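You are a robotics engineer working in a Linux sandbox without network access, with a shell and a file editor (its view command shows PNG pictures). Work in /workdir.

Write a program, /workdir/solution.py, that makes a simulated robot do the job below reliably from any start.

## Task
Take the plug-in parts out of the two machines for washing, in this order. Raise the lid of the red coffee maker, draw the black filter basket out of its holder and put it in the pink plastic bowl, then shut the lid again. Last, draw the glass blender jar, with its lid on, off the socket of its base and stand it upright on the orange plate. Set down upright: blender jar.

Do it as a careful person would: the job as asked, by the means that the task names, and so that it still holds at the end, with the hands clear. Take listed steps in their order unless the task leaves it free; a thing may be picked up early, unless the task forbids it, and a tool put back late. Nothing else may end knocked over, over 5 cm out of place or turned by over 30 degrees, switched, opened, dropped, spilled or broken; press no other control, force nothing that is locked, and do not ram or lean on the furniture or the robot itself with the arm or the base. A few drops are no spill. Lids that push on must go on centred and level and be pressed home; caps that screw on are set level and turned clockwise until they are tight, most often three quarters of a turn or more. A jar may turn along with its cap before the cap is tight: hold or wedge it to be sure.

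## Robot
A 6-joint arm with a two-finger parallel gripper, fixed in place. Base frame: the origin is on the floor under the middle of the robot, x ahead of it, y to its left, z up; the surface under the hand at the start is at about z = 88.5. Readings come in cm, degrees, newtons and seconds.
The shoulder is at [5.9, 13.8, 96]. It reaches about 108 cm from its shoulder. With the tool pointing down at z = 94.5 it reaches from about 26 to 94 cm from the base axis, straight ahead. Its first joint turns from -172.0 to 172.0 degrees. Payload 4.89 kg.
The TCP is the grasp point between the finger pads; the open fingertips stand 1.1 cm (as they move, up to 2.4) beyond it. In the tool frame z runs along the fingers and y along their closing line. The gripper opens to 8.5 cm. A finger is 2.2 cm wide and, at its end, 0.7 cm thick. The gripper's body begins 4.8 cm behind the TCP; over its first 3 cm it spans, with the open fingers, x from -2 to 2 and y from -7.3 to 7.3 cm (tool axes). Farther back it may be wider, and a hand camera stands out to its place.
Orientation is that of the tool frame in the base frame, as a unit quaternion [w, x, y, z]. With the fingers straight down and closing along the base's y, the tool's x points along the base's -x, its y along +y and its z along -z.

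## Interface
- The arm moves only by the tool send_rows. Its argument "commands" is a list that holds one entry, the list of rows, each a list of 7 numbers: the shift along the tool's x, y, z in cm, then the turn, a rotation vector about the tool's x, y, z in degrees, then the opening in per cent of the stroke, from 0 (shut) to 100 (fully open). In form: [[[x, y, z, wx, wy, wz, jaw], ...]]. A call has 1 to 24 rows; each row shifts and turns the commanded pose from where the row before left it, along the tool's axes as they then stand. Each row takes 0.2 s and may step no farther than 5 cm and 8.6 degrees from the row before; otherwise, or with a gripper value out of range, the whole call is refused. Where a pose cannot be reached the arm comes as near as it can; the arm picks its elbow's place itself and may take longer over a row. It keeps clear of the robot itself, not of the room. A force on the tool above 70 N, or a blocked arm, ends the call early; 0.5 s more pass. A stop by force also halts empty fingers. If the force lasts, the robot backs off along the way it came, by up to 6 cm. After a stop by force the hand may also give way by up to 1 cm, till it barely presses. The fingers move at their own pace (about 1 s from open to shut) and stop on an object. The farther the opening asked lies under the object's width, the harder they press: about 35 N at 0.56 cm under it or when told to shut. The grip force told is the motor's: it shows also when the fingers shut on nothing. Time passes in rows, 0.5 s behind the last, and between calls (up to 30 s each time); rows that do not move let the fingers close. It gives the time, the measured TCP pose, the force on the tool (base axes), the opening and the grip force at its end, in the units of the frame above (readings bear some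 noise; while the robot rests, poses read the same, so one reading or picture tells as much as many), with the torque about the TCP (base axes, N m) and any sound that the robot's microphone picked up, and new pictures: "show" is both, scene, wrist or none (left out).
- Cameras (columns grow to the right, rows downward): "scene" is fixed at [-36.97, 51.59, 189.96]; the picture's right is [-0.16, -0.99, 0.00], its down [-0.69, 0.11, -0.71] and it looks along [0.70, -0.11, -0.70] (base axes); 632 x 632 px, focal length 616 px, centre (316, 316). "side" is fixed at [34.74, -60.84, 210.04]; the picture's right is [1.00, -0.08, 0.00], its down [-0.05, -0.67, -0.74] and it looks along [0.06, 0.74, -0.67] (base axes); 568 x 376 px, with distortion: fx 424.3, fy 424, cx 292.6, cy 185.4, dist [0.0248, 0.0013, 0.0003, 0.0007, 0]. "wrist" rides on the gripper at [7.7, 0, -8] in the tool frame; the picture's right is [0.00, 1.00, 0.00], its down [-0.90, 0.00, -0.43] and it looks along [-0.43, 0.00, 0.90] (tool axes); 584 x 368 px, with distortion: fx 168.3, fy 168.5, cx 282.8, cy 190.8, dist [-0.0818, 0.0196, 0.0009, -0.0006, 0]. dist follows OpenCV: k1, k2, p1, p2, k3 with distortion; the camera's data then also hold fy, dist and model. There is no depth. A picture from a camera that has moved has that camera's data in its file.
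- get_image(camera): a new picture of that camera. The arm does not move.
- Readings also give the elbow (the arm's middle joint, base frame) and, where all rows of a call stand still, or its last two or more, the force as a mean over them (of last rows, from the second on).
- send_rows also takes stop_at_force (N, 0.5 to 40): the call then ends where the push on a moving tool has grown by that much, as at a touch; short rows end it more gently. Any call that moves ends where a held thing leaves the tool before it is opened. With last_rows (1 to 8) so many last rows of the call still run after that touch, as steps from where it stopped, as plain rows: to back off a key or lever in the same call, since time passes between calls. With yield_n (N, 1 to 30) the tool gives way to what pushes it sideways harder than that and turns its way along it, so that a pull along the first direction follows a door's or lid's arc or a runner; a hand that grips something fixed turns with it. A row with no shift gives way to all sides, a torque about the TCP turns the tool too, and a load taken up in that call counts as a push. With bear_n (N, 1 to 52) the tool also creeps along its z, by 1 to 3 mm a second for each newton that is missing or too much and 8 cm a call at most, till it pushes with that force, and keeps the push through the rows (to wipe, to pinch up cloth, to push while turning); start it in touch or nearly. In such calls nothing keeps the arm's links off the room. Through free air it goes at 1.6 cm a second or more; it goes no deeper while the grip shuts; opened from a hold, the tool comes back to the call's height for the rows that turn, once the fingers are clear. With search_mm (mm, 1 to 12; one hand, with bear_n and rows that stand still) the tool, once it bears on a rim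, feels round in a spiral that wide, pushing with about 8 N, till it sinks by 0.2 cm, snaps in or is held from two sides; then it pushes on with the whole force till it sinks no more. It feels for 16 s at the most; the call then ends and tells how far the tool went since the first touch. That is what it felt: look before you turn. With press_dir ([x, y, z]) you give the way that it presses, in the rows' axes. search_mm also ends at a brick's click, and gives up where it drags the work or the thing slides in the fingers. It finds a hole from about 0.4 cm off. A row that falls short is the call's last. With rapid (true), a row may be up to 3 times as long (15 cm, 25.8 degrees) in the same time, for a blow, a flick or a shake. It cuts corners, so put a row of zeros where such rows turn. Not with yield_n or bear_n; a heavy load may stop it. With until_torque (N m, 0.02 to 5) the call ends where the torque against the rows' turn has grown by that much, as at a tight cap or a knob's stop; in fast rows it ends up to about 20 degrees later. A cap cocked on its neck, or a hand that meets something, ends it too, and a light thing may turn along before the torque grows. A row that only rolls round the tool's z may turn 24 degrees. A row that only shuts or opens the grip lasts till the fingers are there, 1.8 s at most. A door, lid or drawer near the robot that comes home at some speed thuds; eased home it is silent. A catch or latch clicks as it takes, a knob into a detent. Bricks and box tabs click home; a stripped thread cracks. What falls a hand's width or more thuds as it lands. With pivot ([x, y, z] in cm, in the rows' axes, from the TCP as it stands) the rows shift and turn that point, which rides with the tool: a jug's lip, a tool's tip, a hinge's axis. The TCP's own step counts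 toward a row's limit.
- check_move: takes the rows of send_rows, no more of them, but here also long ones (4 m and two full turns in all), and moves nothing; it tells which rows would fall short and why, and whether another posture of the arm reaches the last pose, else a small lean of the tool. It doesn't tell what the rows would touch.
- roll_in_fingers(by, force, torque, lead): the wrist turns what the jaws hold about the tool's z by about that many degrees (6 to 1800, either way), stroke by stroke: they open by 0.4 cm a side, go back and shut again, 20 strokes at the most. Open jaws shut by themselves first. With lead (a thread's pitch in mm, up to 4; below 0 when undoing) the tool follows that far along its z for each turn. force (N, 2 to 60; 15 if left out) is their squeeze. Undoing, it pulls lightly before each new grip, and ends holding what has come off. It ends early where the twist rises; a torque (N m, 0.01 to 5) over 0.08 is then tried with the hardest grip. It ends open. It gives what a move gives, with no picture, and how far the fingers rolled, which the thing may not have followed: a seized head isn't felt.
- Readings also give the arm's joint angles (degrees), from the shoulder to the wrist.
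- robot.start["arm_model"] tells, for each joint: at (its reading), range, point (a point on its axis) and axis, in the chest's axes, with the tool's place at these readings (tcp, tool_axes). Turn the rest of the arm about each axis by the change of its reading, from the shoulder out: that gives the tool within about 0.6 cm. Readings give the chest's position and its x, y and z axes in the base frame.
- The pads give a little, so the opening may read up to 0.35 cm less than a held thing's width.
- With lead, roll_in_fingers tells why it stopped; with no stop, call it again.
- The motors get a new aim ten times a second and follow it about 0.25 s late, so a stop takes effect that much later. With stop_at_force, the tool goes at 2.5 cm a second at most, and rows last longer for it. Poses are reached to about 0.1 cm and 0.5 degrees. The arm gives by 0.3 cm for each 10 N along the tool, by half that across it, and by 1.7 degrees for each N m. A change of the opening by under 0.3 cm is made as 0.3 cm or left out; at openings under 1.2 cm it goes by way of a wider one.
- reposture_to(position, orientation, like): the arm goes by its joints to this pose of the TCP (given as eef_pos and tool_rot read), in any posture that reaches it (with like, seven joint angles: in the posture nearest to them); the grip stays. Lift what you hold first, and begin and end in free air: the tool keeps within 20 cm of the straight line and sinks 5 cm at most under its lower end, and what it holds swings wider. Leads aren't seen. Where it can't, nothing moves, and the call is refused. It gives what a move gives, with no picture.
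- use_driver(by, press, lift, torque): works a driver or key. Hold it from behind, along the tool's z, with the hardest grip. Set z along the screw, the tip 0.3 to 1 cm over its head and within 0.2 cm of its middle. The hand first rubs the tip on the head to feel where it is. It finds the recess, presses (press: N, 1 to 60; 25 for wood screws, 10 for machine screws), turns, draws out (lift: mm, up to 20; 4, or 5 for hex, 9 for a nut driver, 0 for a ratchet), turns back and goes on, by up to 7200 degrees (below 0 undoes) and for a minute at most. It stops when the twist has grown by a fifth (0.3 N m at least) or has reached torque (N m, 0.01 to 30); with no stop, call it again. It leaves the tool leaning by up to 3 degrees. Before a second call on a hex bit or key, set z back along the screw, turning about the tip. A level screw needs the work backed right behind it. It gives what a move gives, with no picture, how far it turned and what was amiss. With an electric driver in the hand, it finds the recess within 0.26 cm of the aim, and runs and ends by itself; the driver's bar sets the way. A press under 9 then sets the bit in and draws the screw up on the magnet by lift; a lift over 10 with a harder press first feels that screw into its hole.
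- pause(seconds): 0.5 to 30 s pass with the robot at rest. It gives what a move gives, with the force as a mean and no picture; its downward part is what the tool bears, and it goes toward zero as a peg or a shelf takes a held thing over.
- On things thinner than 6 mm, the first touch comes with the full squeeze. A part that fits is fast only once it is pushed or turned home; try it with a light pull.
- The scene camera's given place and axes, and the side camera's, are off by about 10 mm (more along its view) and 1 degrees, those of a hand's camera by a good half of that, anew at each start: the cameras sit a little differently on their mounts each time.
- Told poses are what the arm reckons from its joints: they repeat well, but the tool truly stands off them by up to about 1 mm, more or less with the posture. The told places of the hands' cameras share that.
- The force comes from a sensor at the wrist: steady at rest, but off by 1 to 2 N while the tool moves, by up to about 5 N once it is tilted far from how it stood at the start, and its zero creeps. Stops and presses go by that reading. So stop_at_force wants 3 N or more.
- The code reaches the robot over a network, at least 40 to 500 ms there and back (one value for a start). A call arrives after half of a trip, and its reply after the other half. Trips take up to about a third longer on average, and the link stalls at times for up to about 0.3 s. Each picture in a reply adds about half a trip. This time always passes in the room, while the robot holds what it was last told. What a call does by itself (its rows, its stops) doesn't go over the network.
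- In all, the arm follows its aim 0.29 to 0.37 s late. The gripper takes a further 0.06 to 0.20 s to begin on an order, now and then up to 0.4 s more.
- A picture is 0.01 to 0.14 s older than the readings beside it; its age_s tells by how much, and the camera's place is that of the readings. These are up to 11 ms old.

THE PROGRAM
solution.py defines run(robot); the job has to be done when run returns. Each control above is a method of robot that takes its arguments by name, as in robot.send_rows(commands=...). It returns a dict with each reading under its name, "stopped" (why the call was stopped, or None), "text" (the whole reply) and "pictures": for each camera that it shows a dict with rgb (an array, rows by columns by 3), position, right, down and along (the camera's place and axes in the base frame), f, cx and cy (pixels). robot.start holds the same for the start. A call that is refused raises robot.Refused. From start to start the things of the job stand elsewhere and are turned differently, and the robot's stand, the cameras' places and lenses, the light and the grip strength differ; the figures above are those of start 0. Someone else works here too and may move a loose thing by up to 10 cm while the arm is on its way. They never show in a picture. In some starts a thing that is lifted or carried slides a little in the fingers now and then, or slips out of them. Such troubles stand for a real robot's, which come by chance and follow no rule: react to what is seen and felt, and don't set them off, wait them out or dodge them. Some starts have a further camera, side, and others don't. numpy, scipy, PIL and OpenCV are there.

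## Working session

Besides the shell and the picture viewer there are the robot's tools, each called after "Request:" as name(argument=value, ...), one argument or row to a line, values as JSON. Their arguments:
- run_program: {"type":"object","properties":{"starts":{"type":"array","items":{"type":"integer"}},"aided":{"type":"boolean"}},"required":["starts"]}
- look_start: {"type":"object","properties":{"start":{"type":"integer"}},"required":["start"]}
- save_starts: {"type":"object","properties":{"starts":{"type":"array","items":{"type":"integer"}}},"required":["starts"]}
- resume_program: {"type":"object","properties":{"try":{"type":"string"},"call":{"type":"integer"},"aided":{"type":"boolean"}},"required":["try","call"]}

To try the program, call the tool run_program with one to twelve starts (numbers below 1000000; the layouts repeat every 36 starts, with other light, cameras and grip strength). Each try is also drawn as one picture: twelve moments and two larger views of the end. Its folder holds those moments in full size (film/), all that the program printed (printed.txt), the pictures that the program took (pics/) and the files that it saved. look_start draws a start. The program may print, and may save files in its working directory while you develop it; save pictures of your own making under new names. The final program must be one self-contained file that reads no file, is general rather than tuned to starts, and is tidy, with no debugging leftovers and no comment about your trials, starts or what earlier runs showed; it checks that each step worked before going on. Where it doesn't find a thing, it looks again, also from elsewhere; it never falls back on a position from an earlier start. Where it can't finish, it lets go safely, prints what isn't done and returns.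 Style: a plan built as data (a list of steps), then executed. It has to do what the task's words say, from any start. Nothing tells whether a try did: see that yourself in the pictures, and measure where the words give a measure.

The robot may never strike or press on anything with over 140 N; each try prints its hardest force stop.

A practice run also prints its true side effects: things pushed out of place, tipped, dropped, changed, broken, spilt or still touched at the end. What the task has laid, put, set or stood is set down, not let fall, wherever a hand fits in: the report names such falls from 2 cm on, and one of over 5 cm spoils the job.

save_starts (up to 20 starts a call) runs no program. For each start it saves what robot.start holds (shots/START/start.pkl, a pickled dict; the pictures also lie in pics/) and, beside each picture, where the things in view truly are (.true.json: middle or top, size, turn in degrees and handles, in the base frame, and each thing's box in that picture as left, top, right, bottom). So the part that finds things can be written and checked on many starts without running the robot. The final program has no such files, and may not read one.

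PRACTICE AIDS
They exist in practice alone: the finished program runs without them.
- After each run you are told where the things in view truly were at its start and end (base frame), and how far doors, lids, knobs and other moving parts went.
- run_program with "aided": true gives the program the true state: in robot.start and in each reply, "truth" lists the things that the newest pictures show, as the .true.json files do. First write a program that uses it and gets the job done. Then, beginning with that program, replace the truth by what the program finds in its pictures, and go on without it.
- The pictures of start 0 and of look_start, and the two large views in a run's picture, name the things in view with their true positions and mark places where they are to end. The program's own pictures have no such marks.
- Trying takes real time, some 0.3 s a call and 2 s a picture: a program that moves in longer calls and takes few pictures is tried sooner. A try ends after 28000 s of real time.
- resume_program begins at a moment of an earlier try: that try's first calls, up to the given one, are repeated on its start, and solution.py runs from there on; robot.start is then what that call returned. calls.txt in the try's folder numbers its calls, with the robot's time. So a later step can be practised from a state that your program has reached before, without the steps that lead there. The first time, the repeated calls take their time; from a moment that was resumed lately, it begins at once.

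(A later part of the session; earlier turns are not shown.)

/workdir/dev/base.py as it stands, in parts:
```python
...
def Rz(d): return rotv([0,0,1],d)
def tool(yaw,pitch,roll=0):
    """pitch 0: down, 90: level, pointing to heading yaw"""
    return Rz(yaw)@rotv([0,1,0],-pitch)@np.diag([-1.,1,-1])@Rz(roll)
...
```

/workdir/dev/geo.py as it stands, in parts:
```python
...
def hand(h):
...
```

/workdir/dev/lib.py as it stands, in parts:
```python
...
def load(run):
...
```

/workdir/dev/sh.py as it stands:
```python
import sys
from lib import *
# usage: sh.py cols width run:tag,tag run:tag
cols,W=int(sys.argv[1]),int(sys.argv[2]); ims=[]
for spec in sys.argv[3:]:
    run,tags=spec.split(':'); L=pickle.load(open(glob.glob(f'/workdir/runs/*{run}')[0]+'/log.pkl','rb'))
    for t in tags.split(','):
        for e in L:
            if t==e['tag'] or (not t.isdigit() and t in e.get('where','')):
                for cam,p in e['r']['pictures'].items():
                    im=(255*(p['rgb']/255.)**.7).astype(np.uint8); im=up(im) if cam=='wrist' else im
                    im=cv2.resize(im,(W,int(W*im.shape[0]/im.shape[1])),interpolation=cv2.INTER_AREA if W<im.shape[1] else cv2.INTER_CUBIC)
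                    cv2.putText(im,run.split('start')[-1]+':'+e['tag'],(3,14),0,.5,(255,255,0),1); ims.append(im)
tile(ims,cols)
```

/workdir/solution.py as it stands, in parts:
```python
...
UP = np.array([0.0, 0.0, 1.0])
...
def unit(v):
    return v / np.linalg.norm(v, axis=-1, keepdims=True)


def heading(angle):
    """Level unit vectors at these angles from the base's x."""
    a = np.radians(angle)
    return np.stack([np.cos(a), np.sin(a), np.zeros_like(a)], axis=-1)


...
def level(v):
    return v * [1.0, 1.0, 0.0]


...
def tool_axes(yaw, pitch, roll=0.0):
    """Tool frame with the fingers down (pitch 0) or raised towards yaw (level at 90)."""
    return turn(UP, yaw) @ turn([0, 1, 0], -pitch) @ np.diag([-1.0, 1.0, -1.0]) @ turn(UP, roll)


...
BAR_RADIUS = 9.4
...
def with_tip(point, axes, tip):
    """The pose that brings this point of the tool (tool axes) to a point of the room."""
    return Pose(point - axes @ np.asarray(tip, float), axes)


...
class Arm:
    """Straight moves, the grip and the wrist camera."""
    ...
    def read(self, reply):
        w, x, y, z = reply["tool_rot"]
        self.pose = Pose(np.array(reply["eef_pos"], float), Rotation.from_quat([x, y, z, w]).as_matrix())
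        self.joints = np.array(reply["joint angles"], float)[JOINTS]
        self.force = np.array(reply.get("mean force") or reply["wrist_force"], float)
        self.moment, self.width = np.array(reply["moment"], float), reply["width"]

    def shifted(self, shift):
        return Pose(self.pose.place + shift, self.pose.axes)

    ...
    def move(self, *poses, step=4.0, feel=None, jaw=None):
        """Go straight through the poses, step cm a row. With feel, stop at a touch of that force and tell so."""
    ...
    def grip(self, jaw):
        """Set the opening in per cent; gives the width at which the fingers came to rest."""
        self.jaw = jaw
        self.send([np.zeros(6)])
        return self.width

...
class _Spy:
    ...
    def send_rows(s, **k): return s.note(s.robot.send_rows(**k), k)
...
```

```bash
cd /workdir; for s in 3 0; do echo == $s; awk '/pull_lid|shut_lid/{f=1} f' runs/013_start$s/trace.txt | cut -c1-190 | sed 's/stopped in row/st/; s/the force on the tool changed by as much//' | awk -v s=$s 's==3 || /draw_jar/{g=1} g'; done
```

```text
== 3
47 120s move<shut_lid p[62.94 25.61 128.1] F[-2.0 -0.5 0.5] M[-0.01 -0.14 -0.21] w8.51 q[-2 -6 101 141 55 -29]   
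48 121s move<look<see_lid p[67.63 31.87 136.02] F[-3.1 0.8 0.7] M[-0.11 -0.03 -0.53] w8.51 q[0 8 95 180 41 -9]   
49 123s look<see_lid<shut_lid p[67.65 31.87 136.04] F[-2.58 0.84 -0.01] M[-0.04 -0.08 -0.48] w8.51 q[0 8 95 181 41 -9]   
      = lid  (83.24 -0.25 0.45)
50 125s move<pull_lid_forward<shut_lid p[76.34 42.96 140.27] F[-2.8 1.0 0.3] M[-0.07 -0.05 -0.51] w7.19 q[10 26 66 175 48 -5]   
51 129s move<pull_lid_forward<shut_lid p[80.72 48.45 139.9] F[-2.6 1.6 0.6] M[-0.12 0.02 -0.56] w7.19 q[14 36 51 172 52 -3] feel6  
52 135s grip<pull_lid_forward<shut_lid p[80.57 48.57 139.82] F[-4.77 2.92 0.55] M[-0.14 0.03 -0.5] w4.36 q[14 36 51 172 52 -4]   
53 142s move<pull_lid_forward<shut_lid p[73.25 38.58 133.65] F[-3.4 6.1 0.9] M[-0.14 0.04 -0.6] w4.36 q[6 21 84 187 44 -5] feel15  
54 144s grip<pull_lid_forward<shut_lid p[73.27 38.53 133.67] F[-3.19 2.49 0.19] M[-0.11 0.0 -0.54] w7.24 q[6 21 84 187 44 -5]   
55 145s move<pull_lid_forward<shut_lid p[70.12 34.49 133.71] F[-2.8 1.3 0.0] M[-0.06 -0.04 -0.54] w7.24 q[2 15 91 189 40 -6]   
56 147s move<look<see_lid p[67.73 31.99 136.02] F[-2.8 1.2 0.4] M[-0.1 -0.02 -0.53] w8.51 q[0 8 94 181 41 -9]   
57 148s look<see_lid<shut_lid p[67.74 31.99 136.02] F[-2.67 1.32 0.28] M[-0.1 -0.03 -0.53] w8.51 q[0 8 94 181 41 -9]   
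      TRUE coffee maker lid [78.1 45.8 125.0] 41.4
      = lid  (39.84 0.10 0.87)
58 150s move<shut_lid p[69.49 34.58 139.44] F[-2.4 0.2 0.3] M[-0.07 -0.06 -0.37] w0.59 q[4 9 85 168 48 -11]   
59 155s move<shut_lid p[74.27 40.67 136.79] F[-2.9 0.9 0.6] M[-0.14 -0.04 -0.48] w0.00 q[10 19 76 171 54 -9] feel8  
60 163s move<shut_lid p[69.0 34.16 122.85] F[-2.3 1.0 0.5] M[-0.08 -0.07 -0.42] w0.00 q[4 15 104 193 48 -10] feel8  
61 165s move<shut_lid p[68.96 33.99 120.56] F[-2.2 1.1 1.6] M[-0.07 -0.08 -0.45] w0.00 q[4 16 106 196 48 -11] feel5 st 8:  a heard: thud
62 167s move<shut_lid p[66.57 30.37 125.96] F[-1.2 -0.3 0.1] M[-0.01 -0.09 -0.19] w0.00 q[1 3 100 155 50 -26]   
63 169s move<look<see_lid p[67.61 31.96 136.02] F[-2.5 1.1 0.5] M[-0.12 -0.02 -0.49] w8.47 q[0 8 95 180 42 -9]   
64 170s look<see_lid<lid_is_shut p[67.64 31.96 136.02] F[-2.72 0.92 0.26] M[-0.11 -0.04 -0.52] w8.47 q[0 8 95 181 42 -9]   
      TRUE coffee maker lid [76.7 44.0 118.7] -0.0
      = lid  (34.97 -0.81 0.17)
65 175s move<look_at_plate p[20.1 47.98 120.05] F[0.0 -0.4 -0.3] M[0.07 0.01 0.0] w8.47 q[56 -8 93 96 87 -17]   
66 176s move<look<find p[19.61 46.06 120.03] F[0.0 -0.3 -0.1] M[0.04 0.02 -0.01] w8.47 q[56 -8 92 91 87 -17]   
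67 177s look<find<look_at_plate p[19.61 46.07 120.03] F[0.17 -0.23 -0.35] M[0.03 0.02 0.0] w8.47 q[56 -8 92 91 87 -17]   
      TRUE blender lid [44.9 81.0 126.4] -27.0 0
      = locate plate_shape ([21.50 55.12 0.00] 0.99)
68 180s move<measure_jar<draw_jar p[30.66 51.39 123.94] F[-0.8 -1.1 0.0] M[0.1 -0.12 -0.1] w8.47 q[45 -11 104 133 77 -15]   
69 182s move<look<measure_jar p[45.92 61.23 133.09] F[-0.6 -0.7 0.2] M[0.0 -0.06 -0.19] w8.47 q[31 12 79 135 38 -39]   
70 183s look<measure_jar<draw_jar p[45.9 61.24 133.08] F[-0.88 -0.9 0.33] M[0.01 -0.07 -0.22] w8.47 q[30 12 80 136 38 -39]   
      = locate blender_shape ([45.05 81.14 0.00] 0.92)
71 186s move<look<measure_jar p[37.61 62.49 132.97] F[-1.3 -0.6 0.0] M[0.03 -0.1 -0.25] w8.47 q[45 4 92 157 69 -11]   
72 187s look<measure_jar<draw_jar p[37.61 62.54 132.97] F[-1.13 -0.78 0.4] M[0.01 -0.07 -0.2] w8.47 q[45 4 92 157 69 -11]   
      = locate blender_shape ([45.11 81.14 0.00] 0.93)
73 189s move<look<measure_jar p[30.81 67.16 133.0] F[-1.4 0.2 -0.3] M[-0.02 -0.13 -0.22] w8.47 q[65 10 84 157 109 10]   
74 190s look<measure_jar<draw_jar p[30.82 67.15 133.01] F[-1.54 0.2 0.25] M[-0.08 -0.12 -0.3] w8.47 q[65 10 85 157 109 10]   
      = locate blender_shape ([45.12 81.02 0.00] 0.92)
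      = mount_offset  [0.29 -0.31 1.25 0.39 -0.36 -0.37]
      = locate blender_shape ([45.13 81.03 0.00] 0.92)
      = handle_side  (153.21 0.89)
75 197s move<look<draw_jar p[30.36 79.39 124.82] F[-1.8 -0.3 0.3] M[-0.03 -0.14 -0.19] w3.08 q[70 28 67 148 112 16]   
76 198s look<draw_jar<move_jar p[30.38 79.37 124.8] F[-1.89 -0.69 0.31] M[-0.02 -0.16 -0.19] w3.08 q[70 28 67 148 112 15]   
      TRUE blender base [44.9 81.0 95.8] -27.0 0
77 200s move<look<draw_jar p[33.6 82.26 122.05] F[-1.7 -0.5 0.2] M[0.0 -0.13 -0.18] w3.08 q[68 34 62 149 111 14]   
78 202s look<draw_jar<move_jar p[33.56 82.24 122.07] F[-1.85 -0.6 0.08] M[0.03 -0.16 -0.18] w3.08 q[68 34 62 149 111 14]   
79 203s move<draw_jar<move_jar p[34.01 82.9 121.46] F[-1.8 -0.3 0.0] M[-0.01 -0.17 -0.22] w3.08 q[68 35 61 149 110 14]   
80 206s move<draw_jar<move_jar p[36.52 85.12 119.13] F[-1.7 -0.4 0.1] M[0.01 -0.16 -0.19] w3.08 q[67 39 57 150 109 14] feel5  
81 208s grip<draw_jar<move_jar p[36.6 85.07 119.16] F[-0.61 -1.38 0.34] M[-0.1 -0.18 -0.22] w1.56 q[67 39 57 150 109 14]   
82 210s weigh<draw_jar<move_jar p[36.6 85.07 119.16] F[0.23 -2.06 0.49] M[-0.08 -0.21 -0.2] w1.56 q[67 39 57 150 109 14]   
83 213s move<draw_jar<move_jar p[36.47 85.18 124.67] F[-1.1 -0.1 -9.1] M[0.37 0.44 -0.19] w1.87 q[67 39 49 142 109 14] feel25  
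84 215s weigh<draw_jar<move_jar p[36.48 85.17 124.67] F[-1.35 -0.2 -9.31] M[0.39 0.42 -0.19] w1.87 q[67 39 49 142 109 14]   
85 219s move<draw_jar<move_jar p[28.26 69.2 124.7] F[-1.6 -0.5 -9.3] M[0.39 0.36 -0.16] w1.85 q[68 13 87 154 110 15]   
86 223s move<lower_jar<move_jar p[12.94 59.11 120.21] F[-1.5 0.4 -8.8] M[0.3 0.47 -0.24] w1.87 q[84 2 110 166 125 22]   
87 225s move<look<find p[12.87 59.22 112.33] F[-1.8 -0.1 -8.9] M[0.27 0.44 -0.23] w1.87 q[84 7 117 178 124 22]   
88 226s look<find<lower_jar p[12.87 59.21 112.34] F[-1.78 -0.2 -8.98] M[0.3 0.43 -0.21] w1.87 q[84 7 117 178 124 22]   
      TRUE blender jar [18.2 56.3 103.5] 153.0 12
      TRUE blender lid [22.6 55.8 115.5] -27.0 12
      = locate plate_shape ([21.19 55.09 0.00] 0.43)
89 228s move<lower_jar<move_jar p[12.61 59.25 111.83] F[-1.7 0.2 -9.0] M[0.27 0.46 -0.25] w1.87 q[84 8 118 179 125 23]   
90 229s weigh<lower_jar<move_jar p[12.61 59.25 111.82] F[-1.85 0.26 -8.98] M[0.27 0.44 -0.26] w1.87 q[84 8 118 179 125 23]   
91 232s move<lower_jar<move_jar p[12.55 59.26 110.81] F[-1.9 0.0 -9.3] M[0.31 0.42 -0.26] w1.80 q[84 9 118 181 125 23] feel5 st 6:  a 
92 233s weigh<lower_jar<move_jar p[12.54 59.26 110.85] F[-1.9 -0.07 -9.21] M[0.3 0.44 -0.25] w1.80 q[84 9 118 181 125 23]   
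93 235s move<lower_jar<move_jar p[12.58 59.24 110.74] F[-1.9 0.2 -9.6] M[0.31 0.41 -0.28] w1.80 q[84 9 118 181 125 23]   
94 236s weigh<lower_jar<move_jar p[12.57 59.24 110.75] F[-1.82 0.18 -9.65] M[0.32 0.4 -0.28] w1.80 q[84 9 118 181 125 23]   
95 238s move<lower_jar<move_jar p[12.54 59.28 110.69] F[-3.2 0.3 -5.1] M[0.27 0.31 -0.25] w1.80 q[84 9 118 181 125 23]   
96 239s weigh<lower_jar<move_jar p[12.56 59.25 110.65] F[-2.85 0.43 -5.25] M[0.26 0.29 -0.24] w1.80 q[84 9 119 181 125 23]   
97 241s move<lower_jar<move_jar p[12.52 59.28 110.61] F[-3.6 0.5 -2.8] M[0.2 0.17 -0.28] w1.80 q[84 9 118 182 125 22]   
98 242s weigh<lower_jar<move_jar p[12.48 59.18 110.59] F[-3.84 0.54 -2.15] M[0.24 0.1 -0.26] w1.80 q[84 9 119 182 125 22]   
99 244s move<lower_jar<move_jar p[12.43 59.2 110.52] F[-4.7 1.1 0.4] M[0.22 0.14 -0.28] w1.80 q[84 9 119 182 125 22]   
100 245s weigh<lower_jar<move_jar p[12.46 59.2 110.49] F[-4.48 1.0 -0.08] M[0.19 0.15 -0.28] w1.80 q[84 9 119 182 125 22]   
101 248s grip<leave_handle<move_jar p[12.45 59.2 110.48] F[-2.05 0.51 -7.83] M[0.26 0.4 -0.28] w1.76 q[84 9 119 182 125 22]   
102 249s grip<leave_handle<move_jar p[12.34 59.25 110.57] F[-3.22 1.05 -1.74] M[0.09 -0.19 -0.23] w1.96 q[84 9 119 182 125 22]   
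103 251s grip<leave_handle<move_jar p[12.45 59.24 110.41] F[-3.08 0.95 -0.96] M[-0.05 -0.06 -0.25] w3.23 q[84 9 119 182 125 22]   
104 252s move<leave_handle<move_jar p[12.54 59.23 109.37] F[-4.0 0.9 1.7] M[-0.05 -0.19 -0.24] w3.19 q[84 10 120 184 125 23] feel6  
105 256s move<leave_handle<move_jar p[9.34 56.14 109.2] F[-1.4 0.6 0.0] M[-0.06 -0.09 -0.26] w3.28 q[88 7 123 183 128 26] feel4  
106 259s move<leave_handle<move_jar p[6.12 53.14 111.67] F[-2.0 0.2 -0.3] M[-0.01 -0.18 -0.29] w3.28 q[93 1 124 176 132 29] feel4  
107 261s move<look<jar_is_on_plate p[6.08 53.13 121.94] F[-1.0 -0.5 -0.2] M[0.04 -0.14 -0.1] w3.23 q[87 -8 102 126 117 36]   
108 262s look<jar_is_on_plate p[6.06 53.12 121.97] F[-0.98 -0.66 -0.38] M[0.09 -0.14 -0.08] w3.28 q[87 -8 102 126 117 36]   
      TRUE blender jar [17.0 56.2 101.3] 152.0 4
      TRUE blender lid [19.5 55.6 113.9] -28.0 4
      = locate <lambda> ([21.51 58.00 0.00] 0.40)
      = locate plate_shape ([21.45 55.25 0.00] 0.75)
== 0
68 165s move<measure_jar<draw_jar p[26.27 53.2 123.98] F[-2.5 1.4 -0.4] M[-0.13 -0.25 -0.25] w8.51 q[50 -11 104 133 77 -15]   
69 168s move<look<measure_jar p[43.75 72.68 133.03] F[-3.5 2.1 1.2] M[-0.28 -0.16 -0.45] w8.51 q[40 25 63 136 41 -34]   
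70 169s look<measure_jar<draw_jar p[43.74 72.67 133.04] F[-3.4 2.19 0.96] M[-0.24 -0.15 -0.44] w8.51 q[40 25 63 136 41 -34]   
      TRUE blender lid [41.4 91.6 126.4] -27.0 0
      = locate blender_shape ([41.34 92.08 0.00] 0.91)
71 171s move<look<measure_jar p[35.5 73.0 133.08] F[-2.8 2.1 0.0] M[-0.13 -0.1 -0.42] w8.51 q[52 16 77 155 72 -9]   
72 172s look<measure_jar<draw_jar p[35.53 73.0 133.06] F[-2.89 2.16 -0.03] M[-0.13 -0.14 -0.46] w8.51 q[52 16 77 155 72 -9]   
      = locate blender_shape ([41.41 91.95 0.00] 0.95)
73 174s move<look<measure_jar p[28.32 76.77 132.95] F[-2.2 1.4 -0.3] M[-0.07 -0.14 -0.31] w8.51 q[70 22 70 154 108 9]   
74 175s look<measure_jar<draw_jar p[28.23 76.79 132.94] F[-2.15 1.5 -0.41] M[-0.05 -0.14 -0.3] w8.51 q[70 22 70 154 108 9]   
      = locate blender_shape ([41.44 91.73 0.00] 0.92)
      = mount_offset  [0.23 0.45 0.57 0.07 -0.32 -0.10]
      = locate blender_shape ([41.45 91.69 0.00] 0.91)
      = handle_side  (155.30 0.86)
75 180s move<look<draw_jar p[26.94 88.43 123.51] F[-2.9 1.6 -0.5] M[-0.06 -0.23 -0.4] w3.08 q[74 40 56 157 111 11]   
76 181s look<draw_jar<move_jar p[26.94 88.42 123.62] F[-2.81 1.75 -0.71] M[-0.03 -0.25 -0.38] w3.08 q[74 39 55 157 111 11]   
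      TRUE blender base [41.4 91.6 95.8] -27.0 0
77 182s move<look<draw_jar p[29.77 91.9 121.31] F[-3.0 1.3 -0.3] M[-0.05 -0.18 -0.38] w3.08 q[72 46 47 155 110 10]   
78 184s look<draw_jar<move_jar p[29.88 91.89 121.31] F[-2.75 1.39 -0.28] M[-0.05 -0.18 -0.38] w3.08 q[72 46 47 155 110 10]   
79 185s move<draw_jar<move_jar p[30.36 92.72 120.93] F[-3.0 1.3 -0.3] M[-0.04 -0.16 -0.38] w3.08 q[72 48 44 155 110 10]   
80 187s move<draw_jar<move_jar p[32.7 95.42 119.23] F[-2.6 1.6 -0.2] M[-0.07 -0.18 -0.39] w3.08 q[71 55 34 152 109 10] feel5  
81 189s grip<draw_jar<move_jar p[32.76 95.41 119.22] F[-1.48 0.69 -0.46] M[-0.03 -0.21 -0.41] w1.56 q[71 55 34 151 109 9]   
82 190s weigh<draw_jar<move_jar p[32.76 95.42 119.22] F[-0.7 0.15 -0.5] M[-0.07 -0.17 -0.39] w1.56 q[71 55 34 151 109 9]   
83 194s move<draw_jar<move_jar p[32.64 95.45 124.69] F[-2.2 1.7 -10.1] M[0.3 0.56 -0.35] w1.60 q[71 56 24 143 108 9] feel25  
84 196s weigh<draw_jar<move_jar p[32.66 95.44 124.67] F[-2.42 1.6 -10.16] M[0.32 0.53 -0.35] w1.60 q[71 56 25 143 108 9]   
85 199s move<draw_jar<move_jar p[25.03 79.06 124.62] F[-2.3 1.7 -9.7] M[0.29 0.55 -0.35] w1.60 q[73 25 77 164 110 11]   
86 204s move<lower_jar<move_jar p[8.13 55.57 120.29] F[-2.8 1.7 -9.3] M[0.35 0.51 -0.41] w1.60 q[88 -2 120 183 125 15]   
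87 206s move<look<find p[8.04 55.61 112.26] F[-2.9 1.5 -9.6] M[0.4 0.5 -0.4] w1.60 q[88 6 126 196 125 16]   
88 207s look<find<lower_jar p[8.04 55.61 112.25] F[-2.81 1.63 -9.53] M[0.37 0.52 -0.43] w1.60 q[88 6 126 196 125 16]   
      TRUE blender jar [14.1 51.7 106.7] 143.0 2
      TRUE blender lid [16.0 50.7 119.3] -37.0 2
      = locate plate_shape ([17.18 52.03 0.00] 0.43)
89 208s move<lower_jar<move_jar p[8.39 55.82 111.86] F[-3.1 1.4 -9.8] M[0.44 0.45 -0.39] w1.60 q[88 6 126 197 125 16]   
90 210s weigh<lower_jar<move_jar p[8.37 55.82 111.86] F[-2.96 1.4 -9.67] M[0.43 0.45 -0.39] w1.60 q[88 6 126 197 125 16]   
91 215s move<lower_jar<move_jar p[8.47 55.96 106.47] F[-2.9 1.6 -9.0] M[0.34 0.43 -0.45] w1.60 q[88 14 129 207 125 15] feel5 st 21:   
92 216s weigh<lower_jar<move_jar p[8.47 55.87 106.55] F[-2.87 1.63 -9.11] M[0.39 0.47 -0.37] w1.60 q[88 14 129 207 125 15]   
93 218s move<lower_jar<move_jar p[8.45 55.93 106.47] F[-3.8 1.7 -5.6] M[0.26 0.3 -0.41] w1.60 q[88 14 129 207 125 15]   
94 219s weigh<lower_jar<move_jar p[8.47 55.92 106.45] F[-3.96 1.69 -5.4] M[0.32 0.25 -0.39] w1.60 q[88 14 129 208 125 15]   
95 220s move<lower_jar<move_jar p[8.45 55.93 106.41] F[-4.2 1.6 -3.7] M[0.28 0.16 -0.41] w1.60 q[88 14 129 208 125 15]   
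96 222s weigh<lower_jar<move_jar p[8.43 55.84 106.37] F[-4.76 2.06 -2.02] M[0.3 0.12 -0.42] w1.60 q[88 14 129 208 125 14]   
97 224s grip<leave_handle<move_jar p[8.43 55.82 106.41] F[-2.84 1.01 -1.44] M[-0.01 -0.19 -0.45] w1.63 q[88 14 129 208 126 15]   
98 227s grip<leave_handle<move_jar p[8.43 55.92 106.29] F[-2.27 1.49 -0.53] M[-0.05 -0.13 -0.41] w1.92 q[88 14 129 208 125 15]   
99 229s grip<leave_handle<move_jar p[8.38 55.9 106.29] F[-3.87 1.63 -0.69] M[-0.04 -0.14 -0.44] w3.19 q[88 14 129 208 126 15]   
100 230s move<leave_handle<move_jar p[8.43 55.94 105.57] F[-4.0 1.9 -1.3] M[-0.01 -0.16 -0.44] w3.19 q[88 15 129 209 125 15] feel6 st 2:  
101 233s move<leave_handle<move_jar p[5.59 52.49 105.52] F[-2.4 2.2 -0.3] M[-0.07 -0.13 -0.42] w3.25 q[92 12 133 209 129 18] feel4  
102 236s move<leave_handle<move_jar p[2.61 48.85 107.29] F[-2.5 2.2 -0.1] M[-0.12 -0.13 -0.41] w3.25 q[98 7 136 203 134 21] feel4  
103 237s move<look<jar_is_on_plate p[2.65 48.83 112.72] F[-2.1 1.6 -0.8] M[-0.06 -0.19 -0.3] w3.25 q[95 -8 129 170 127 28]   out of reach approached as far as the arm can: row 2 (row 2: the 
104 238s look<jar_is_on_plate p[2.66 48.84 112.75] F[-2.2 1.49 -0.9] M[-0.02 -0.21 -0.3] w3.25 q[95 -8 129 170 127 28]   
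      TRUE blender jar [14.8 51.5 101.0] 147.0 0
      TRUE blender lid [16.3 50.5 113.6] -33.0 0
      = locate <lambda> ([15.91 50.90 0.00] 0.19)
      = locate plate_shape ([17.00 52.00 0.00] 0.69)
105 240s move<look<jar_is_on_plate p[2.61 48.86 112.81] F[-2.2 1.2 -0.8] M[0.0 -0.21 -0.29] w3.25 q[96 -8 129 170 128 28]   out of reach approached as far as the arm can: row 1 (row 1: the a
106 241s look<jar_is_on_plate p[2.62 48.86 112.81] F[-2.14 1.59 -0.86] M[-0.02 -0.21 -0.31] w3.25 q[96 -8 129 170 128 28]   
      = locate <lambda> ([15.17 50.43 0.00] 0.25)
      = locate plate_shape ([17.00 52.00 0.00] 0.69)
107 243s move<measure_jar<draw_jar p[2.94 48.9 112.98] F[-2.6 1.6 -0.6] M[-0.1 -0.21 -0.35] w8.51 q[95 -8 128 169 127 28]   out of reach approached as far as the arm can: row 1 (row 1: the a
108 244s move<measure_jar<draw_jar p[3.34 48.94 113.17] F[-2.5 1.7 -0.5] M[-0.1 -0.2 -0.36] w8.51 q[94 -8 128 169 126 27]   out of reach approached as far as the arm can: row 1 (row 1: the a
```

```bash
cd /workdir/dev; for s in 20 10; do grep -A4 'look<find<lower_jar' ../runs/013_start$s/trace.txt | cut -c1-150;  grep -A5 'look<jar_is' ../runs/013_start$s/trace.txt | cut -c1-150; done; python sh.py 2 584 013_start3:88 013_start0:88 013_start20:lower_jar 013_start10:lower_jar
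```

```text
88 188s look<find<lower_jar p[60.09 -10.55 112.22] F[1.26 -0.81 -8.03] M[0.66 -0.37 -0.09] w1.75 q[-13 0 126 182 119 18]   
      TRUE blender jar [55.8 -15.8 106.1] 50.0 6
      TRUE blender lid [54.5 -18.5 118.6] -130.0 6
      = locate plate_shape ([56.61 -19.40 0.00] 0.54)
89 190s move<lower_jar<move_jar p[60.49 -10.76 111.83] F[0.8 -0.3 -7.7] M[0.68 -0.36 -0.07] w1.75 q[-13 1 125 183 119 18]   
105 217s move<look<jar_is_on_plate p[54.32 -4.45 122.09] F[1.1 -0.9 1.0] M[0.13 0.12 -0.05] w3.19 q[-10 -16 109 127 112 29]   
106 218s look<jar_is_on_plate p[54.36 -4.45 122.06] F[0.84 -0.83 0.7] M[0.12 0.1 -0.04] w3.19 q[-10 -16 109 127 112 29]   
      TRUE blender jar [55.8 -16.5 101.0] 55.0 1
      TRUE plastic plate [56.1 -19.4 89.5] 153.0 0
      TRUE blender lid [54.8 -18.0 113.7] -125.0 1
      = locate <lambda> ([54.49 -17.81 0.00] 0.71)
      = locate plate_shape ([56.34 -19.15 0.00] 0.79)
88 196s look<find<lower_jar p[51.6 4.22 112.32] F[0.52 0.02 -8.54] M[0.75 -0.27 -0.02] w1.57 q[8 -10 133 173 131 29]   
      TRUE blender jar [48.3 -2.1 105.8] 64.0 5
      TRUE blender lid [48.2 -4.5 118.4] -116.0 5
      = locate plate_shape ([48.81 -5.80 0.00] 0.41)
89 197s move<lower_jar<move_jar p[51.91 3.24 111.84] F[0.4 0.3 -8.4] M[0.73 -0.26 -0.06] w1.59 q[7 -10 134 175 130 28]   
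103 223s move<look<jar_is_on_plate p[45.13 8.95 121.96] F[0.3 0.1 -0.1] M[-0.01 0.04 -0.05] w3.21 q[11 -24 113 116 120 44]   
104 224s look<jar_is_on_plate p[45.16 8.92 121.96] F[0.48 -0.27 -0.24] M[0.01 0.05 -0.03] w3.21 q[11 -24 113 116 120 44]   
      TRUE blender jar [47.7 -2.9 101.0] 67.0 0
      TRUE plastic plate [48.4 -5.0 89.5] -157.0 0
      TRUE blender lid [46.9 -4.5 113.6] -114.0 0
      = locate <lambda> ([47.04 -4.40 0.00] 0.59)
      = locate plate_shape ([48.54 -4.72 0.00] 0.68)
```

View /workdir/dev/m1.png

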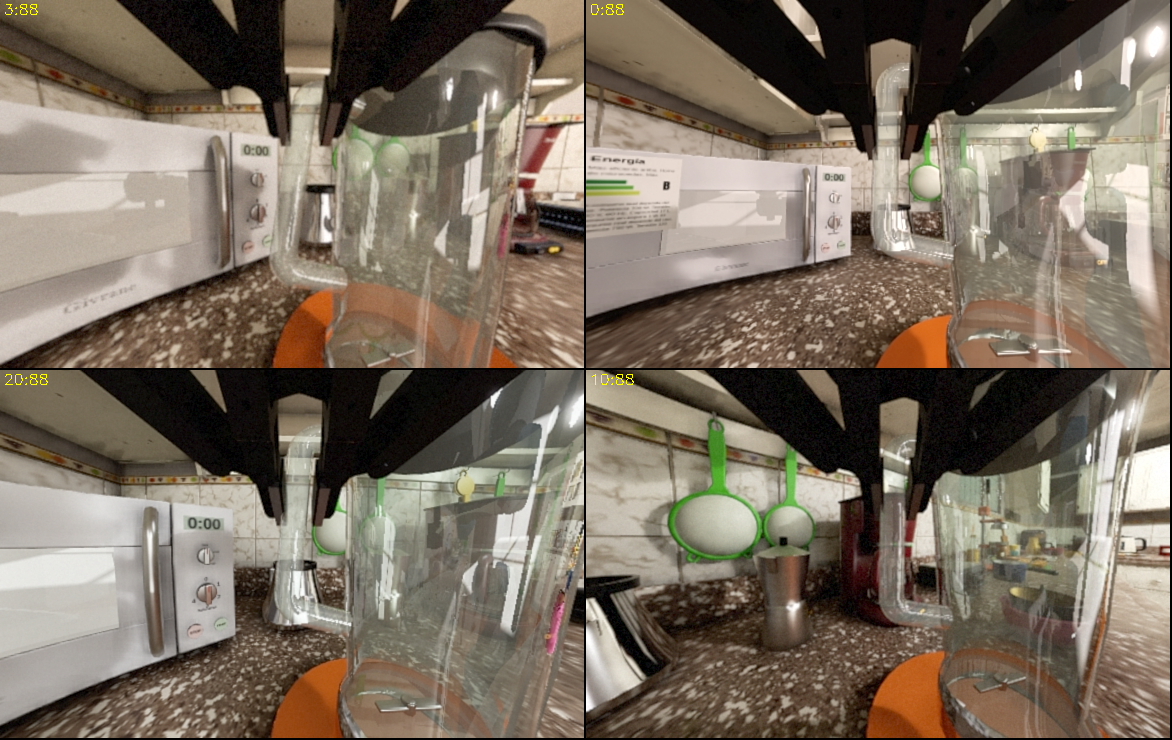

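```bash
cd /workdir; cat > dev/x7.py <<'E'

def jar_in_tool(arm, tag=''):
    r = arm.robot.send_rows(commands=[[[0,0,0,0,0,0,arm.jaw]]*2], show='wrist'); arm.read(r)
    T = {t['name']: t for t in r['truth']}
    f = unit(level(arm.pose.axes[:, 2])); B = np.array([f, np.cross(UP, f), UP])
    s = '%s z%.1f w%.2f F%s M%s' % (tag, arm.pose.place[2], arm.width, (B@arm.force).round(1), (B@arm.moment).round(2))
    if 'blender lid' in T and 'blender rotor' in T:
        l, b = (np.array(T[n]['centre']) for n in ('blender lid', 'blender rotor')); a = unit(l - b)
        s += ' foot %s fwd %.1f left %.1f' % ((B @ (b - 3.5 * a - arm.pose.place)).round(1), *np.degrees(B @ a)[:2])
    print(s)
def run(robot):
    arm = Arm(robot)
    T = {t['name']: t for t in robot.start['truth']}
    axis, handle = level(np.array(T['blender lid']['centre'])), T['blender lid']['yaw'] + 180
    bar = axis + BAR_RADIUS * heading(handle)
    axes = tool_axes(handle - (90 + ASKEW), PITCH)
    def at_bar(short=0.0, rise=0.0):
        return with_tip(bar + (GZ + rise) * UP, axes, [0, 0, DEPTH + short])
    arm.move(at_bar(10), at_bar(4), jaw=36); print(arm.move(at_bar(), step=.5, feel=5))
    jar_in_tool(arm, 'open'); arm.grip(0); jar_in_tool(arm, 'shut')
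    for h in LIFTS:
        arm.move(at_bar(0, h), step=.5, feel=25); jar_in_tool(arm, h)
    arm.move(arm.shifted(-12 * heading(handle - 90)), step=1.5); jar_in_tool(arm, 'back')
    arm.robot.pause(seconds=10); jar_in_tool(arm, 'wait')
E
(cat src/[a-z]_*.py; echo "PITCH,ASKEW,GZ,DEPTH,LIFTS=56,20,119,.4,(.5,1,1.5,2,3,4,5.5,8)"; cat dev/x7.py) > solution.py; sed -n 72,76p runs/013_start3/calls.txt | cut -c1-150
```

```text
72 186.8 s send_rows
73 189.0 s send_rows
74 190.3 s send_rows
75 197.2 s send_rows
76 198.5 s send_rows
```

Request:
resume_program(
  try="013_start3",
  call=74,
  aided=true,
)

```text
start 3: the program ran to its end; ended at 247 s after 25 calls; force stops 0; side effects: blender jar is still touched; picture: runs/014_start3/film.png
truly, at the start (base frame, cm): coffee maker lid middle [76.9, 44.1, 120.2], turned to 8.8 degrees (shut 0.0, open 82.0); filter basket middle [74.9, 41.7, 113.0], turned -39.0 degrees; plastic bowl middle [54.0, 11.0, 91.8], turned -103.0 degrees; blender jar middle [43.3, 81.8, 113.8], turned 153.0 degrees; plastic plate middle [21.6, 55.2, 89.5], turned -5.0 degrees
truly, at the end (base frame, cm): coffee maker lid middle [76.7, 44.0, 118.7], turned to -0.0 degrees (shut 0.0, open 82.0); filter basket middle [54.1, 11.0, 94.1], turned -38.0 degrees; plastic bowl middle [54.0, 11.0, 91.8], turned -103.0 degrees; blender jar middle [35.3, 74.7, 116.9], turned -164.0 degrees; plastic plate middle [21.6, 55.2, 89.5], turned -5.0 degrees; blender lid middle [41.5, 79.2, 127.2], turned 16.0 degrees; blender rotor middle [34.0, 72.5, 108.9], turned to -0.6 degrees (shut 0.0, open 360.0); microwave power dial middle [22.9, 79.7, 106.3], turned to 0.0 degrees (shut 0.0, open 140.0); microwave time dial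 middle [22.9, 79.6, 100.0], turned to -0.0 degrees (shut 0.0, open 240.0); coffee cup middle [31.6, 79.5, 158.8], turned -65.0 degrees; strainer middle [61.8, 79.0, 119.1], turned -45.0 degrees; blender dial middle [41.5, 74.2, 94.9], turned to 0.0 degrees (shut 0.0, open 120.0); coffee cup middle [43.1, 68.4, 158.8], turned -54.0 degrees; microwave start button middle [25.1, 80.0, 93.7], slid to -0.0 (shut 0.0, open 0.3); coffee cup middle [40.5, 85.6, 158.8], turned -62.0 degrees; microwave stop button middle [20.9, 80.5, 93.7], slid to -0.0 (shut 0.0, open 0.3)
truly, parts that move: coffee maker lid turns from 0 (shut) to 82 (open) degrees: 8.8 at the start, -0 to 79.6 on the way, -0 at the end; coffee maker switch slides from 0 (shut) to 3 (open) mm: -0 at the start, -0 to -0 on the way, -0 at the end; squeezer arm turns from 0 (shut) to 130 (open) degrees: 0 at the start, 0 to 0 on the way, 0 at the end; sandwich maker lid turns from 0 (shut) to 100 (open) degrees: -0 at the start, -0 to -0 on the way, -0 at the end; cutlery chest upper drawer slides from 0 (shut) to 380 (open) mm: 0 at the start, 0 to 0 on the way, 0 at the end; microwave power dial turns from 0 (shut) to 140 (open) degrees: 0 at the start, 0 to 0 on the way, 0 at the end; microwave time dial turns from 0 (shut) to 240 (open) degrees: -0 at the start, -0 to -0 on the way, -0 at the end; microwave start button slides from 0 (shut) to 3 (open) mm: -0 at the start, -0 to -0 on the way, -0 at the end
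False
open z119.2 w3.08 F[-1.7  0.9  0.2] M[-0.1  -0.09 -0.18] foot [  3.5  -8.9 -17.2] fwd 0.0 left 0.0
shut z119.2 w1.56 F[-1.8 -1.6  0.2] M[-0.17 -0.12 -0.22] foot [  3.5  -8.7 -17.2] fwd -0.0 left 0.4
0.5 z119.2 w1.56 F[ 0.7 -3.9 -7.3] M[-0.18 -0.27 -0.15] foot [  3.3  -8.7 -17.2] fwd 0.4 left 0.4
1 z120.2 w1.56 F[  1.1  -4.7 -10.1] M[-0.29 -0.15 -0.2 ] foot [  3.4  -8.7 -17.1] fwd 0.2 left 0.6
1.5 z121.1 w1.61 F[-1.1  0.9 -8.4] M[ 0.53  0.06 -0.2 ] foot [  1.4  -8.  -17.8] fwd 3.3 left -2.9
2 z121.2 w1.61 F[-1.  -1.6 -7.8] M[ 0.16  0.01 -0.22] foot [  1.8  -8.6 -18. ] fwd 6.2 left -0.1
3 z122.5 w1.87 F[-1.4  0.8 -8.9] M[ 0.52 -0.01 -0.2 ] foot [  0.6  -6.5 -19.1] fwd 8.8 left -7.0
4 z123.2 w1.91 F[-1.4  0.9 -9.4] M[ 0.55  0.05 -0.19] foot [  0.5  -6.3 -19.1] fwd 9.4 left -7.7
5.5 z124.7 w1.91 F[-1.   0.9 -9.6] M[ 0.55  0.03 -0.19] foot [  0.5  -6.2 -19.1] fwd 9.2 left -7.9
8 z127.3 w1.61 F[-1.3  1.1 -9.2] M[ 0.2   0.26 -0.21] foot [ -0.4  -3.6 -21.6] fwd 26.9 left -0.5
back z127.3 w1.61 F[-1.1  0.8 -9.5] M[ 0.23  0.24 -0.17] foot [ -0.6  -3.5 -21.5] fwd 27.6 left -0.6
wait z127.3 w1.61 F[-1.1  0.8 -9.5] M[ 0.23  0.2  -0.18] foot [ -0.6  -3.5 -21.5] fwd 27.6 left -0.6
```

```bash
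cd /workdir/dev; cat geo.py | head -60; cat geo3.py | head -40; python -c "
import json
for t in json.load(open('../shots/3/pics/000_scene.true.json')):
    if 'blender' in t['name']: print(t)
"
```

```text
from base import *
import json,glob
np.set_printoptions(precision=1,suppress=True,linewidth=170)
def layouts(n=36):
    out=[]
    for s in range(n):
        d=pickle.load(open(f'../shots/{s}/start.pkl','rb')); th={}
        for f in glob.glob(f'../shots/{s}/pics/*.true.json'):
            for t in json.load(open(f))['things']: th[t['name']]=t
        b=th['filter basket']; yaw=b['yaw']+84; O=np.array(b['centre'])*[1,1,0]
        out.append(dict(s=s,d=d,th=th,yaw=yaw,O=O,W=(lambda O,yaw:(lambda x,y,z:O+Rz(yaw)@[x,y,z]))(O,yaw),L=(lambda O,yaw:(lambda P:(P-O)@Rz(yaw)))(O,yaw)))
    return out
def hand(h):
    e=1.1+np.sqrt(5.75**2-(h-.55)**2)-4.4; t=h/4.25
    prof=[(h+.8,e,1.1),(h+1.0,e-3.3,1.1),(h+3.2,e-5.0,1.7),(6.2+.6*t,-6.4-2.3*t,1.8),(3.8,-9,3.0),(3.8,-14,3.8)]
    P=[]
    for a,b in zip(prof,prof[1:]):
        for u in np.linspace(0,1,8):
            y,z,w=np.array(a)*(1-u)+np.array(b)*u
            P+=[(x,s*y,z) for x in(-w,0,w) for s in(-1,1)]
    P+=[(x,y,z) for x in (6.5,9.9) for y in(-1.6,1.6) for z in(-8,-10,-11.6)]+[(-5.8,y,z) for y in(-2,2) for z in(-8,-12)]
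    return np.array(P)
if __name__=='__main__':
  J=np.array([6.5,49,0]); bar=J+9.4*Rz(108)[:,0]
  for pitch in (65,55,45,38):
    for dl in (0,10,20,30):
        row=[]
        for zg in (117,119):
            R=tool(18-dl,pitch); cj=9;cm=9
            for h,back in ((0.8,0),(1.4,0),(1.4,2),(1.4,4)):
                P=hand(h)@R.T+bar+[0,0,zg]-(0.5+back)*R[:,2]
                r=np.linalg.norm(P[:,:2]-J[:2],axis=1); z=P[:,2]
                cj=min(cj,np.min(np.hypot(np.maximum(z-126.3,0),np.maximum(r-np.where(z>125,6.5,4.45+(z-106)*.074),0))))
                Q=(P-[-4.5,61.5,114.3])@Rz(38); cm=min(cm,np.min(np.linalg.norm(np.c_[np.maximum(-Q[:,0],0),np.maximum(-Q[:,1],0),np.maximum(Q[:,2],0)],axis=1)))
            row+=[cj,cm]
        print(pitch,dl,np.array(row))
  Ls=layouts()
  for pitch,dl in ((55,15),(45,20),(45,30),(38,25)):
    qs=[]
    for l in Ls:
        k=Kin(l['d']); R=tool(l['yaw']+18-dl,pitch); q,ok=k.ik(l['W'](*bar[:2],123),R,k.at,100); qs.append(np.r_[q,ok])
    qs=np.array(qs); print(pitch,dl,qs.min(0),qs.max(0))
from geo import *
Ls=layouts(); J=np.array([6.5,49,0]); bar=J+9.4*Rz(108)[:,0]
def follow(k,p0,R0,p1,R1,q,n=12):
    w=Rot.from_matrix(R0.T@R1).as_rotvec()
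    for u in np.linspace(0,1,n+1)[1:]:
        q,ok=k.ik(p0+(p1-p0)*u,R0@Rot.from_rotvec(w*u).as_matrix(),q)
        if not ok: return q,False
    return q,True
for s,pl in ((15,None),(16,None),(9,None),(11,None),(10,None),(29,(-44,20)),(29,(-44,40)),(10,(-44,5)),(6,None)):
  l=Ls[s]; k=Kin(l['d']); P=np.array(l['th']['plastic plate']['centre']) if pl is None else l['W'](*pl,89.5)
  print('start',s,'robot',l['L'](np.zeros(3)),'plate',l['L'](P),P)
  R0=tool(l['yaw']-2,56); p0=l['W'](-15,56,122); q0,ok=follow(k,k.tcp,k.R0,p0,R0,k.at,30)
  for dy in (20,0,-20,-40,-60,-80):
    R=Rz(dy)@R0; p=P+Rz(l['yaw']+108+dy)[:,0]*9.4+[0,0,17]
    q,ok=follow(k,p0,R0,p,R,q0); _,_,Pj,_=k.fk(q)
    print('   ',dy,ok,q,'w1',l['L'](Pj[3]),'w3',l['L'](p-24.2*R[:,2]))Traceback (most recent call last):
  File "<string>", line 4, in <module>
    if 'blender' in t['name']: print(t)
                    ~^^^^^^^^
TypeError: string indices must be integers, not 'str'
```

```bash
cd /workdir/dev; cat > geo4.py <<'E'
from geo import *
J=np.array([6.5,49,0]); bar=J+9.4*Rz(108)[:,0]
for zg in (116,118):
  for depth in (0.4,1.0,1.4):
    print('z',zg,'depth',depth,' askew 0 4 8 12 16 20 (open|shut)')
    for pitch in (56,64,72,80,88):
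        row=[]
        for dl in (0,4,8,12,16,20):
            R=tool(18-dl,pitch); c=[]
            for h in (1.4,.8):
                P=hand(h)@R.T+bar+[0,0,zg]-depth*R[:,2]
                r=np.linalg.norm(P[:,:2]-J[:2],axis=1); z=P[:,2]
                c.append(np.min(np.hypot(np.maximum(z-126.3,0),0)+r-np.where(z>125,6.5,4.45+(z-106)*.078)))
            row.append('%4.1f|%4.1f'%tuple(c))
        print('   ',pitch,'  '.join(row))
E
python geo4.py; python -c "
import json
for t in json.load(open('../shots/3/pics/000_scene.true.json'))['things']:
    if 'blender' in t['name']: print(t)
"
```

```text
z 116 depth 0.4  askew 0 4 8 12 16 20 (open|shut)
    56 -0.5|-0.2  -0.2| 0.1   0.0| 0.5   0.3| 0.8   0.6| 1.0   0.9| 1.3
    64 -0.3| 0.1  -0.0| 0.5   0.3| 0.8   0.6| 1.0   0.9| 1.3   1.2| 1.6
    72 -0.1| 0.4   0.2| 0.7   0.5| 1.0   0.9| 1.3   1.2| 1.6   1.4| 1.9
    80  0.1| 0.6   0.4| 0.9   0.8| 1.2   1.1| 1.5   1.5| 1.8   1.4| 2.0
    88  0.3| 0.8   0.6| 1.1   1.0| 1.4   1.4| 1.7   1.5| 2.1   1.4| 2.0
z 116 depth 1.0  askew 0 4 8 12 16 20 (open|shut)
    56 -0.3| 0.0  -0.0| 0.4   0.3| 0.7   0.6| 1.0   0.9| 1.3   1.3| 1.6
    64 -0.1| 0.4   0.3| 0.7   0.6| 1.0   0.9| 1.3   1.3| 1.7   1.5| 2.0
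    72  0.2| 0.7   0.5| 1.0   0.9| 1.3   1.2| 1.6   1.6| 2.0   1.5| 2.1
    80  0.4| 0.9   0.8| 1.2   1.2| 1.6   1.5| 1.9   1.6| 2.2   1.5| 2.1
    88  0.6| 1.1   1.0| 1.4   1.4| 1.8   1.7| 2.2   1.6| 2.2   1.6| 2.1
z 116 depth 1.4  askew 0 4 8 12 16 20 (open|shut)
    56 -0.2| 0.2   0.1| 0.6   0.5| 0.9   0.8| 1.2   1.1| 1.5   1.5| 1.8
    64  0.1| 0.6   0.4| 0.9   0.8| 1.2   1.2| 1.6   1.5| 1.9   1.6| 2.2
    72  0.4| 0.8   0.7| 1.2   1.1| 1.5   1.5| 1.9   1.7| 2.3   1.6| 2.2
    80  0.6| 1.1   1.0| 1.4   1.4| 1.8   1.7| 2.2   1.7| 2.3   1.6| 2.2
    88  0.8| 1.3   1.3| 1.7   1.7| 2.1   1.7| 2.3   1.7| 2.3   1.7| 2.2
z 118 depth 0.4  askew 0 4 8 12 16 20 (open|shut)
    56 -0.7|-0.4  -0.4|-0.0  -0.1| 0.3   0.1| 0.6   0.4| 0.9   0.7| 1.1
    64 -0.4|-0.0  -0.2| 0.3   0.1| 0.6   0.4| 0.9   0.7| 1.1   1.1| 1.4
    72 -0.2| 0.2   0.1| 0.5   0.4| 0.8   0.7| 1.1   1.0| 1.4   1.3| 1.7
    80 -0.1| 0.4   0.3| 0.7   0.6| 1.0   1.0| 1.4   1.3| 1.7   1.3| 1.9
    88  0.1| 0.6   0.5| 0.9   0.8| 1.2   1.2| 1.6   1.4| 1.9   1.3| 1.9
z 118 depth 1.0  askew 0 4 8 12 16 20 (open|shut)
    56 -0.5|-0.1  -0.2| 0.3   0.1| 0.6   0.4| 0.9   0.8| 1.2   1.1| 1.5
    64 -0.2| 0.2   0.1| 0.6   0.4| 0.9   0.8| 1.2   1.1| 1.5   1.4| 1.8
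    72  0.0| 0.5   0.4| 0.8   0.7| 1.1   1.1| 1.5   1.5| 1.8   1.4| 2.0
    80  0.2| 0.7   0.6| 1.1   1.0| 1.4   1.4| 1.8   1.5| 2.0   1.4| 2.0
    88  0.4| 0.9   0.8| 1.3   1.2| 1.6   1.5| 2.0   1.5| 2.1   1.4| 2.0
z 118 depth 1.4  askew 0 4 8 12 16 20 (open|shut)
    56 -0.3| 0.1  -0.0| 0.4   0.3| 0.8   0.6| 1.1   1.0| 1.4   1.3| 1.7
    64 -0.1| 0.4   0.3| 0.8   0.6| 1.1   1.0| 1.4   1.4| 1.7   1.5| 2.0
    72  0.2| 0.7   0.6| 1.0   1.0| 1.4   1.4| 1.7   1.5| 2.1   1.5| 2.0
    80  0.5| 0.9   0.9| 1.3   1.3| 1.7   1.6| 2.0   1.5| 2.1   1.5| 2.0
    88  0.7| 1.1   1.1| 1.5   1.5| 1.9   1.6| 2.2   1.5| 2.1   1.5| 2.1
{'name': 'blender jar', 'centre': [43.3, 81.8, 113.8], 'size': [16.1, 11.8, 23.5], 'yaw': 153.0, 'tilt': 0, 'foot_top_z': [102.0, 125.5], 'handles': [[36.8, 85.1, 117.5]], 'box': [297, 149, 358, 240]}
```

```bash
cd /workdir; (cat src/[a-z]_*.py; echo "PITCH,ASKEW,GZ,DEPTH,LIFTS=60,3,117,1.0,(1,2,3,5.5,8)"; cat dev/x7.py) > solution.py
```

```text
(no output)
```

Request:
resume_program(
  try="013_start3",
  call=74,
  aided=true,
)

```text
start 3: the program ran to its end; ended at 238 s after 19 calls; force stops 0; side effects: blender jar tipped; blender jar is still touched; picture: runs/015_start3/film.png
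truly, at the start (base frame, cm): coffee maker lid middle [76.9, 44.1, 120.2], turned to 8.8 degrees (shut 0.0, open 82.0); filter basket middle [74.9, 41.7, 113.0], turned -39.0 degrees; plastic bowl middle [54.0, 11.0, 91.8], turned -103.0 degrees; blender jar middle [43.3, 81.8, 113.8], turned 153.0 degrees; plastic plate middle [21.6, 55.2, 89.5], turned -5.0 degrees
truly, at the end (base frame, cm): coffee maker lid middle [76.7, 44.0, 118.7], turned to -0.0 degrees (shut 0.0, open 82.0); filter basket middle [54.1, 11.0, 94.1], turned -38.0 degrees; plastic bowl middle [54.0, 11.0, 91.8], turned -103.0 degrees; blender jar middle [33.5, 76.0, 115.6], turned -135.0 degrees; plastic plate middle [21.6, 55.2, 89.5], turned -5.0 degrees; blender lid middle [38.7, 84.2, 123.9], turned 45.0 degrees; blender rotor middle [31.8, 72.3, 108.1], turned to -0.7 degrees (shut 0.0, open 360.0); microwave power dial middle [22.9, 79.7, 106.3], turned to 0.0 degrees (shut 0.0, open 140.0); microwave time dial middle [22.9, 79.6, 100.0], turned to -0.0 degrees (shut 0.0, open 240.0); blender dial middle [41.5, 74.2, 94.9], turned to 0.0 degrees (shut 0.0, open 120.0); microwave start button middle [25.1, 80.0, 93.7], slid to -0.0 (shut 0.0, open 0.3); strainer middle [61.8, 79.0, 119.1], turned -45.0 degrees; microwave stop button middle [20.9, 80.5, 93.7], slid to -0.0 (shut 0.0, open 0.3); coffee cup middle [31.6, 79.5, 158.8], turned -65.0 degrees; blender base middle [44.9, 81.0, 95.8], turned -27.0 degrees; coffee cup middle [43.1, 68.4, 158.8], turned -54.0 degrees
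truly, parts that move: coffee maker lid turns from 0 (shut) to 82 (open) degrees: 8.8 at the start, -0 to 8.8 on the way, -0 at the end; microwave power dial turns from 0 (shut) to 140 (open) degrees: 0 at the start, 0 to 0 on the way, 0 at the end; blender rotor turns from 0 (shut) to 360 (open) degrees: 0 at the start, -0.7 to 0 on the way, -0.7 at the end; microwave time dial turns from 0 (shut) to 240 (open) degrees: -0 at the start, -0 to -0 on the way, -0 at the end; blender dial turns from 0 (shut) to 120 (open) degrees: 0 at the start, 0 to 0 on the way, 0 at the end; microwave start button slides from 0 (shut) to 3 (open) mm: -0 at the start, -0 to -0 on the way, -0 at the end; microwave stop button slides from 0 (shut) to 3 (open) mm: -0 at the start, -0 to -0 on the way, -0 at the end; microwave door turns from 0 (shut) to 95 (open) degrees: 0 at the start, 0 to 0 on the way, 0 at the end
False
open z117.5 w3.08 F[-2.7  2.7  1.5] M[-0.19 -0.04 -0.31] foot [  1.4  -9.5 -15.5] fwd 0.0 left 0.0
shut z117.5 w1.61 F[-1.  -2.   0.4] M[-0.18 -0.03 -0.26] foot [  1.3  -9.1 -15.4] fwd -0.1 left 0.2
1 z117.9 w1.61 F[ -2.   -4.9 -10.3] M[-0.07  0.13 -0.31] foot [  1.2  -9.1 -15.5] fwd 0.2 left 0.1
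2 z120.1 w1.91 F[-1.1  0.7 -8.9] M[ 0.63  0.02 -0.18] foot [  0.7  -6.9 -16.7] fwd 0.6 left -7.8
3 z120.5 w1.96 F[-0.9  0.9 -8.8] M[ 0.62  0.06 -0.21] foot [  0.6  -6.9 -16.7] fwd 1.4 left -8.0
5.5 z123.1 w2.40 F[-0.9  0.7 -9. ] M[ 0.51  0.06 -0.21] foot [  0.3  -4.2 -18.2] fwd 3.8 left -16.8
8 z125.5 w2.40 F[-1.2  0.8 -9. ] M[ 0.52  0.02 -0.18] foot [  0.2  -4.1 -18.2] fwd 4.0 left -17.0
back z125.4 w1.61 F[-1.   1.  -9.3] M[ 0.04  0.19 -0.25] foot [ -3.1  -1.8 -20. ] fwd 37.6 left -0.1
wait z125.5 w1.61 F[-1.   1.1 -9.4] M[ 0.08  0.16 -0.21] foot [ -3.1  -1.8 -20. ] fwd 37.6 left -0.1
```

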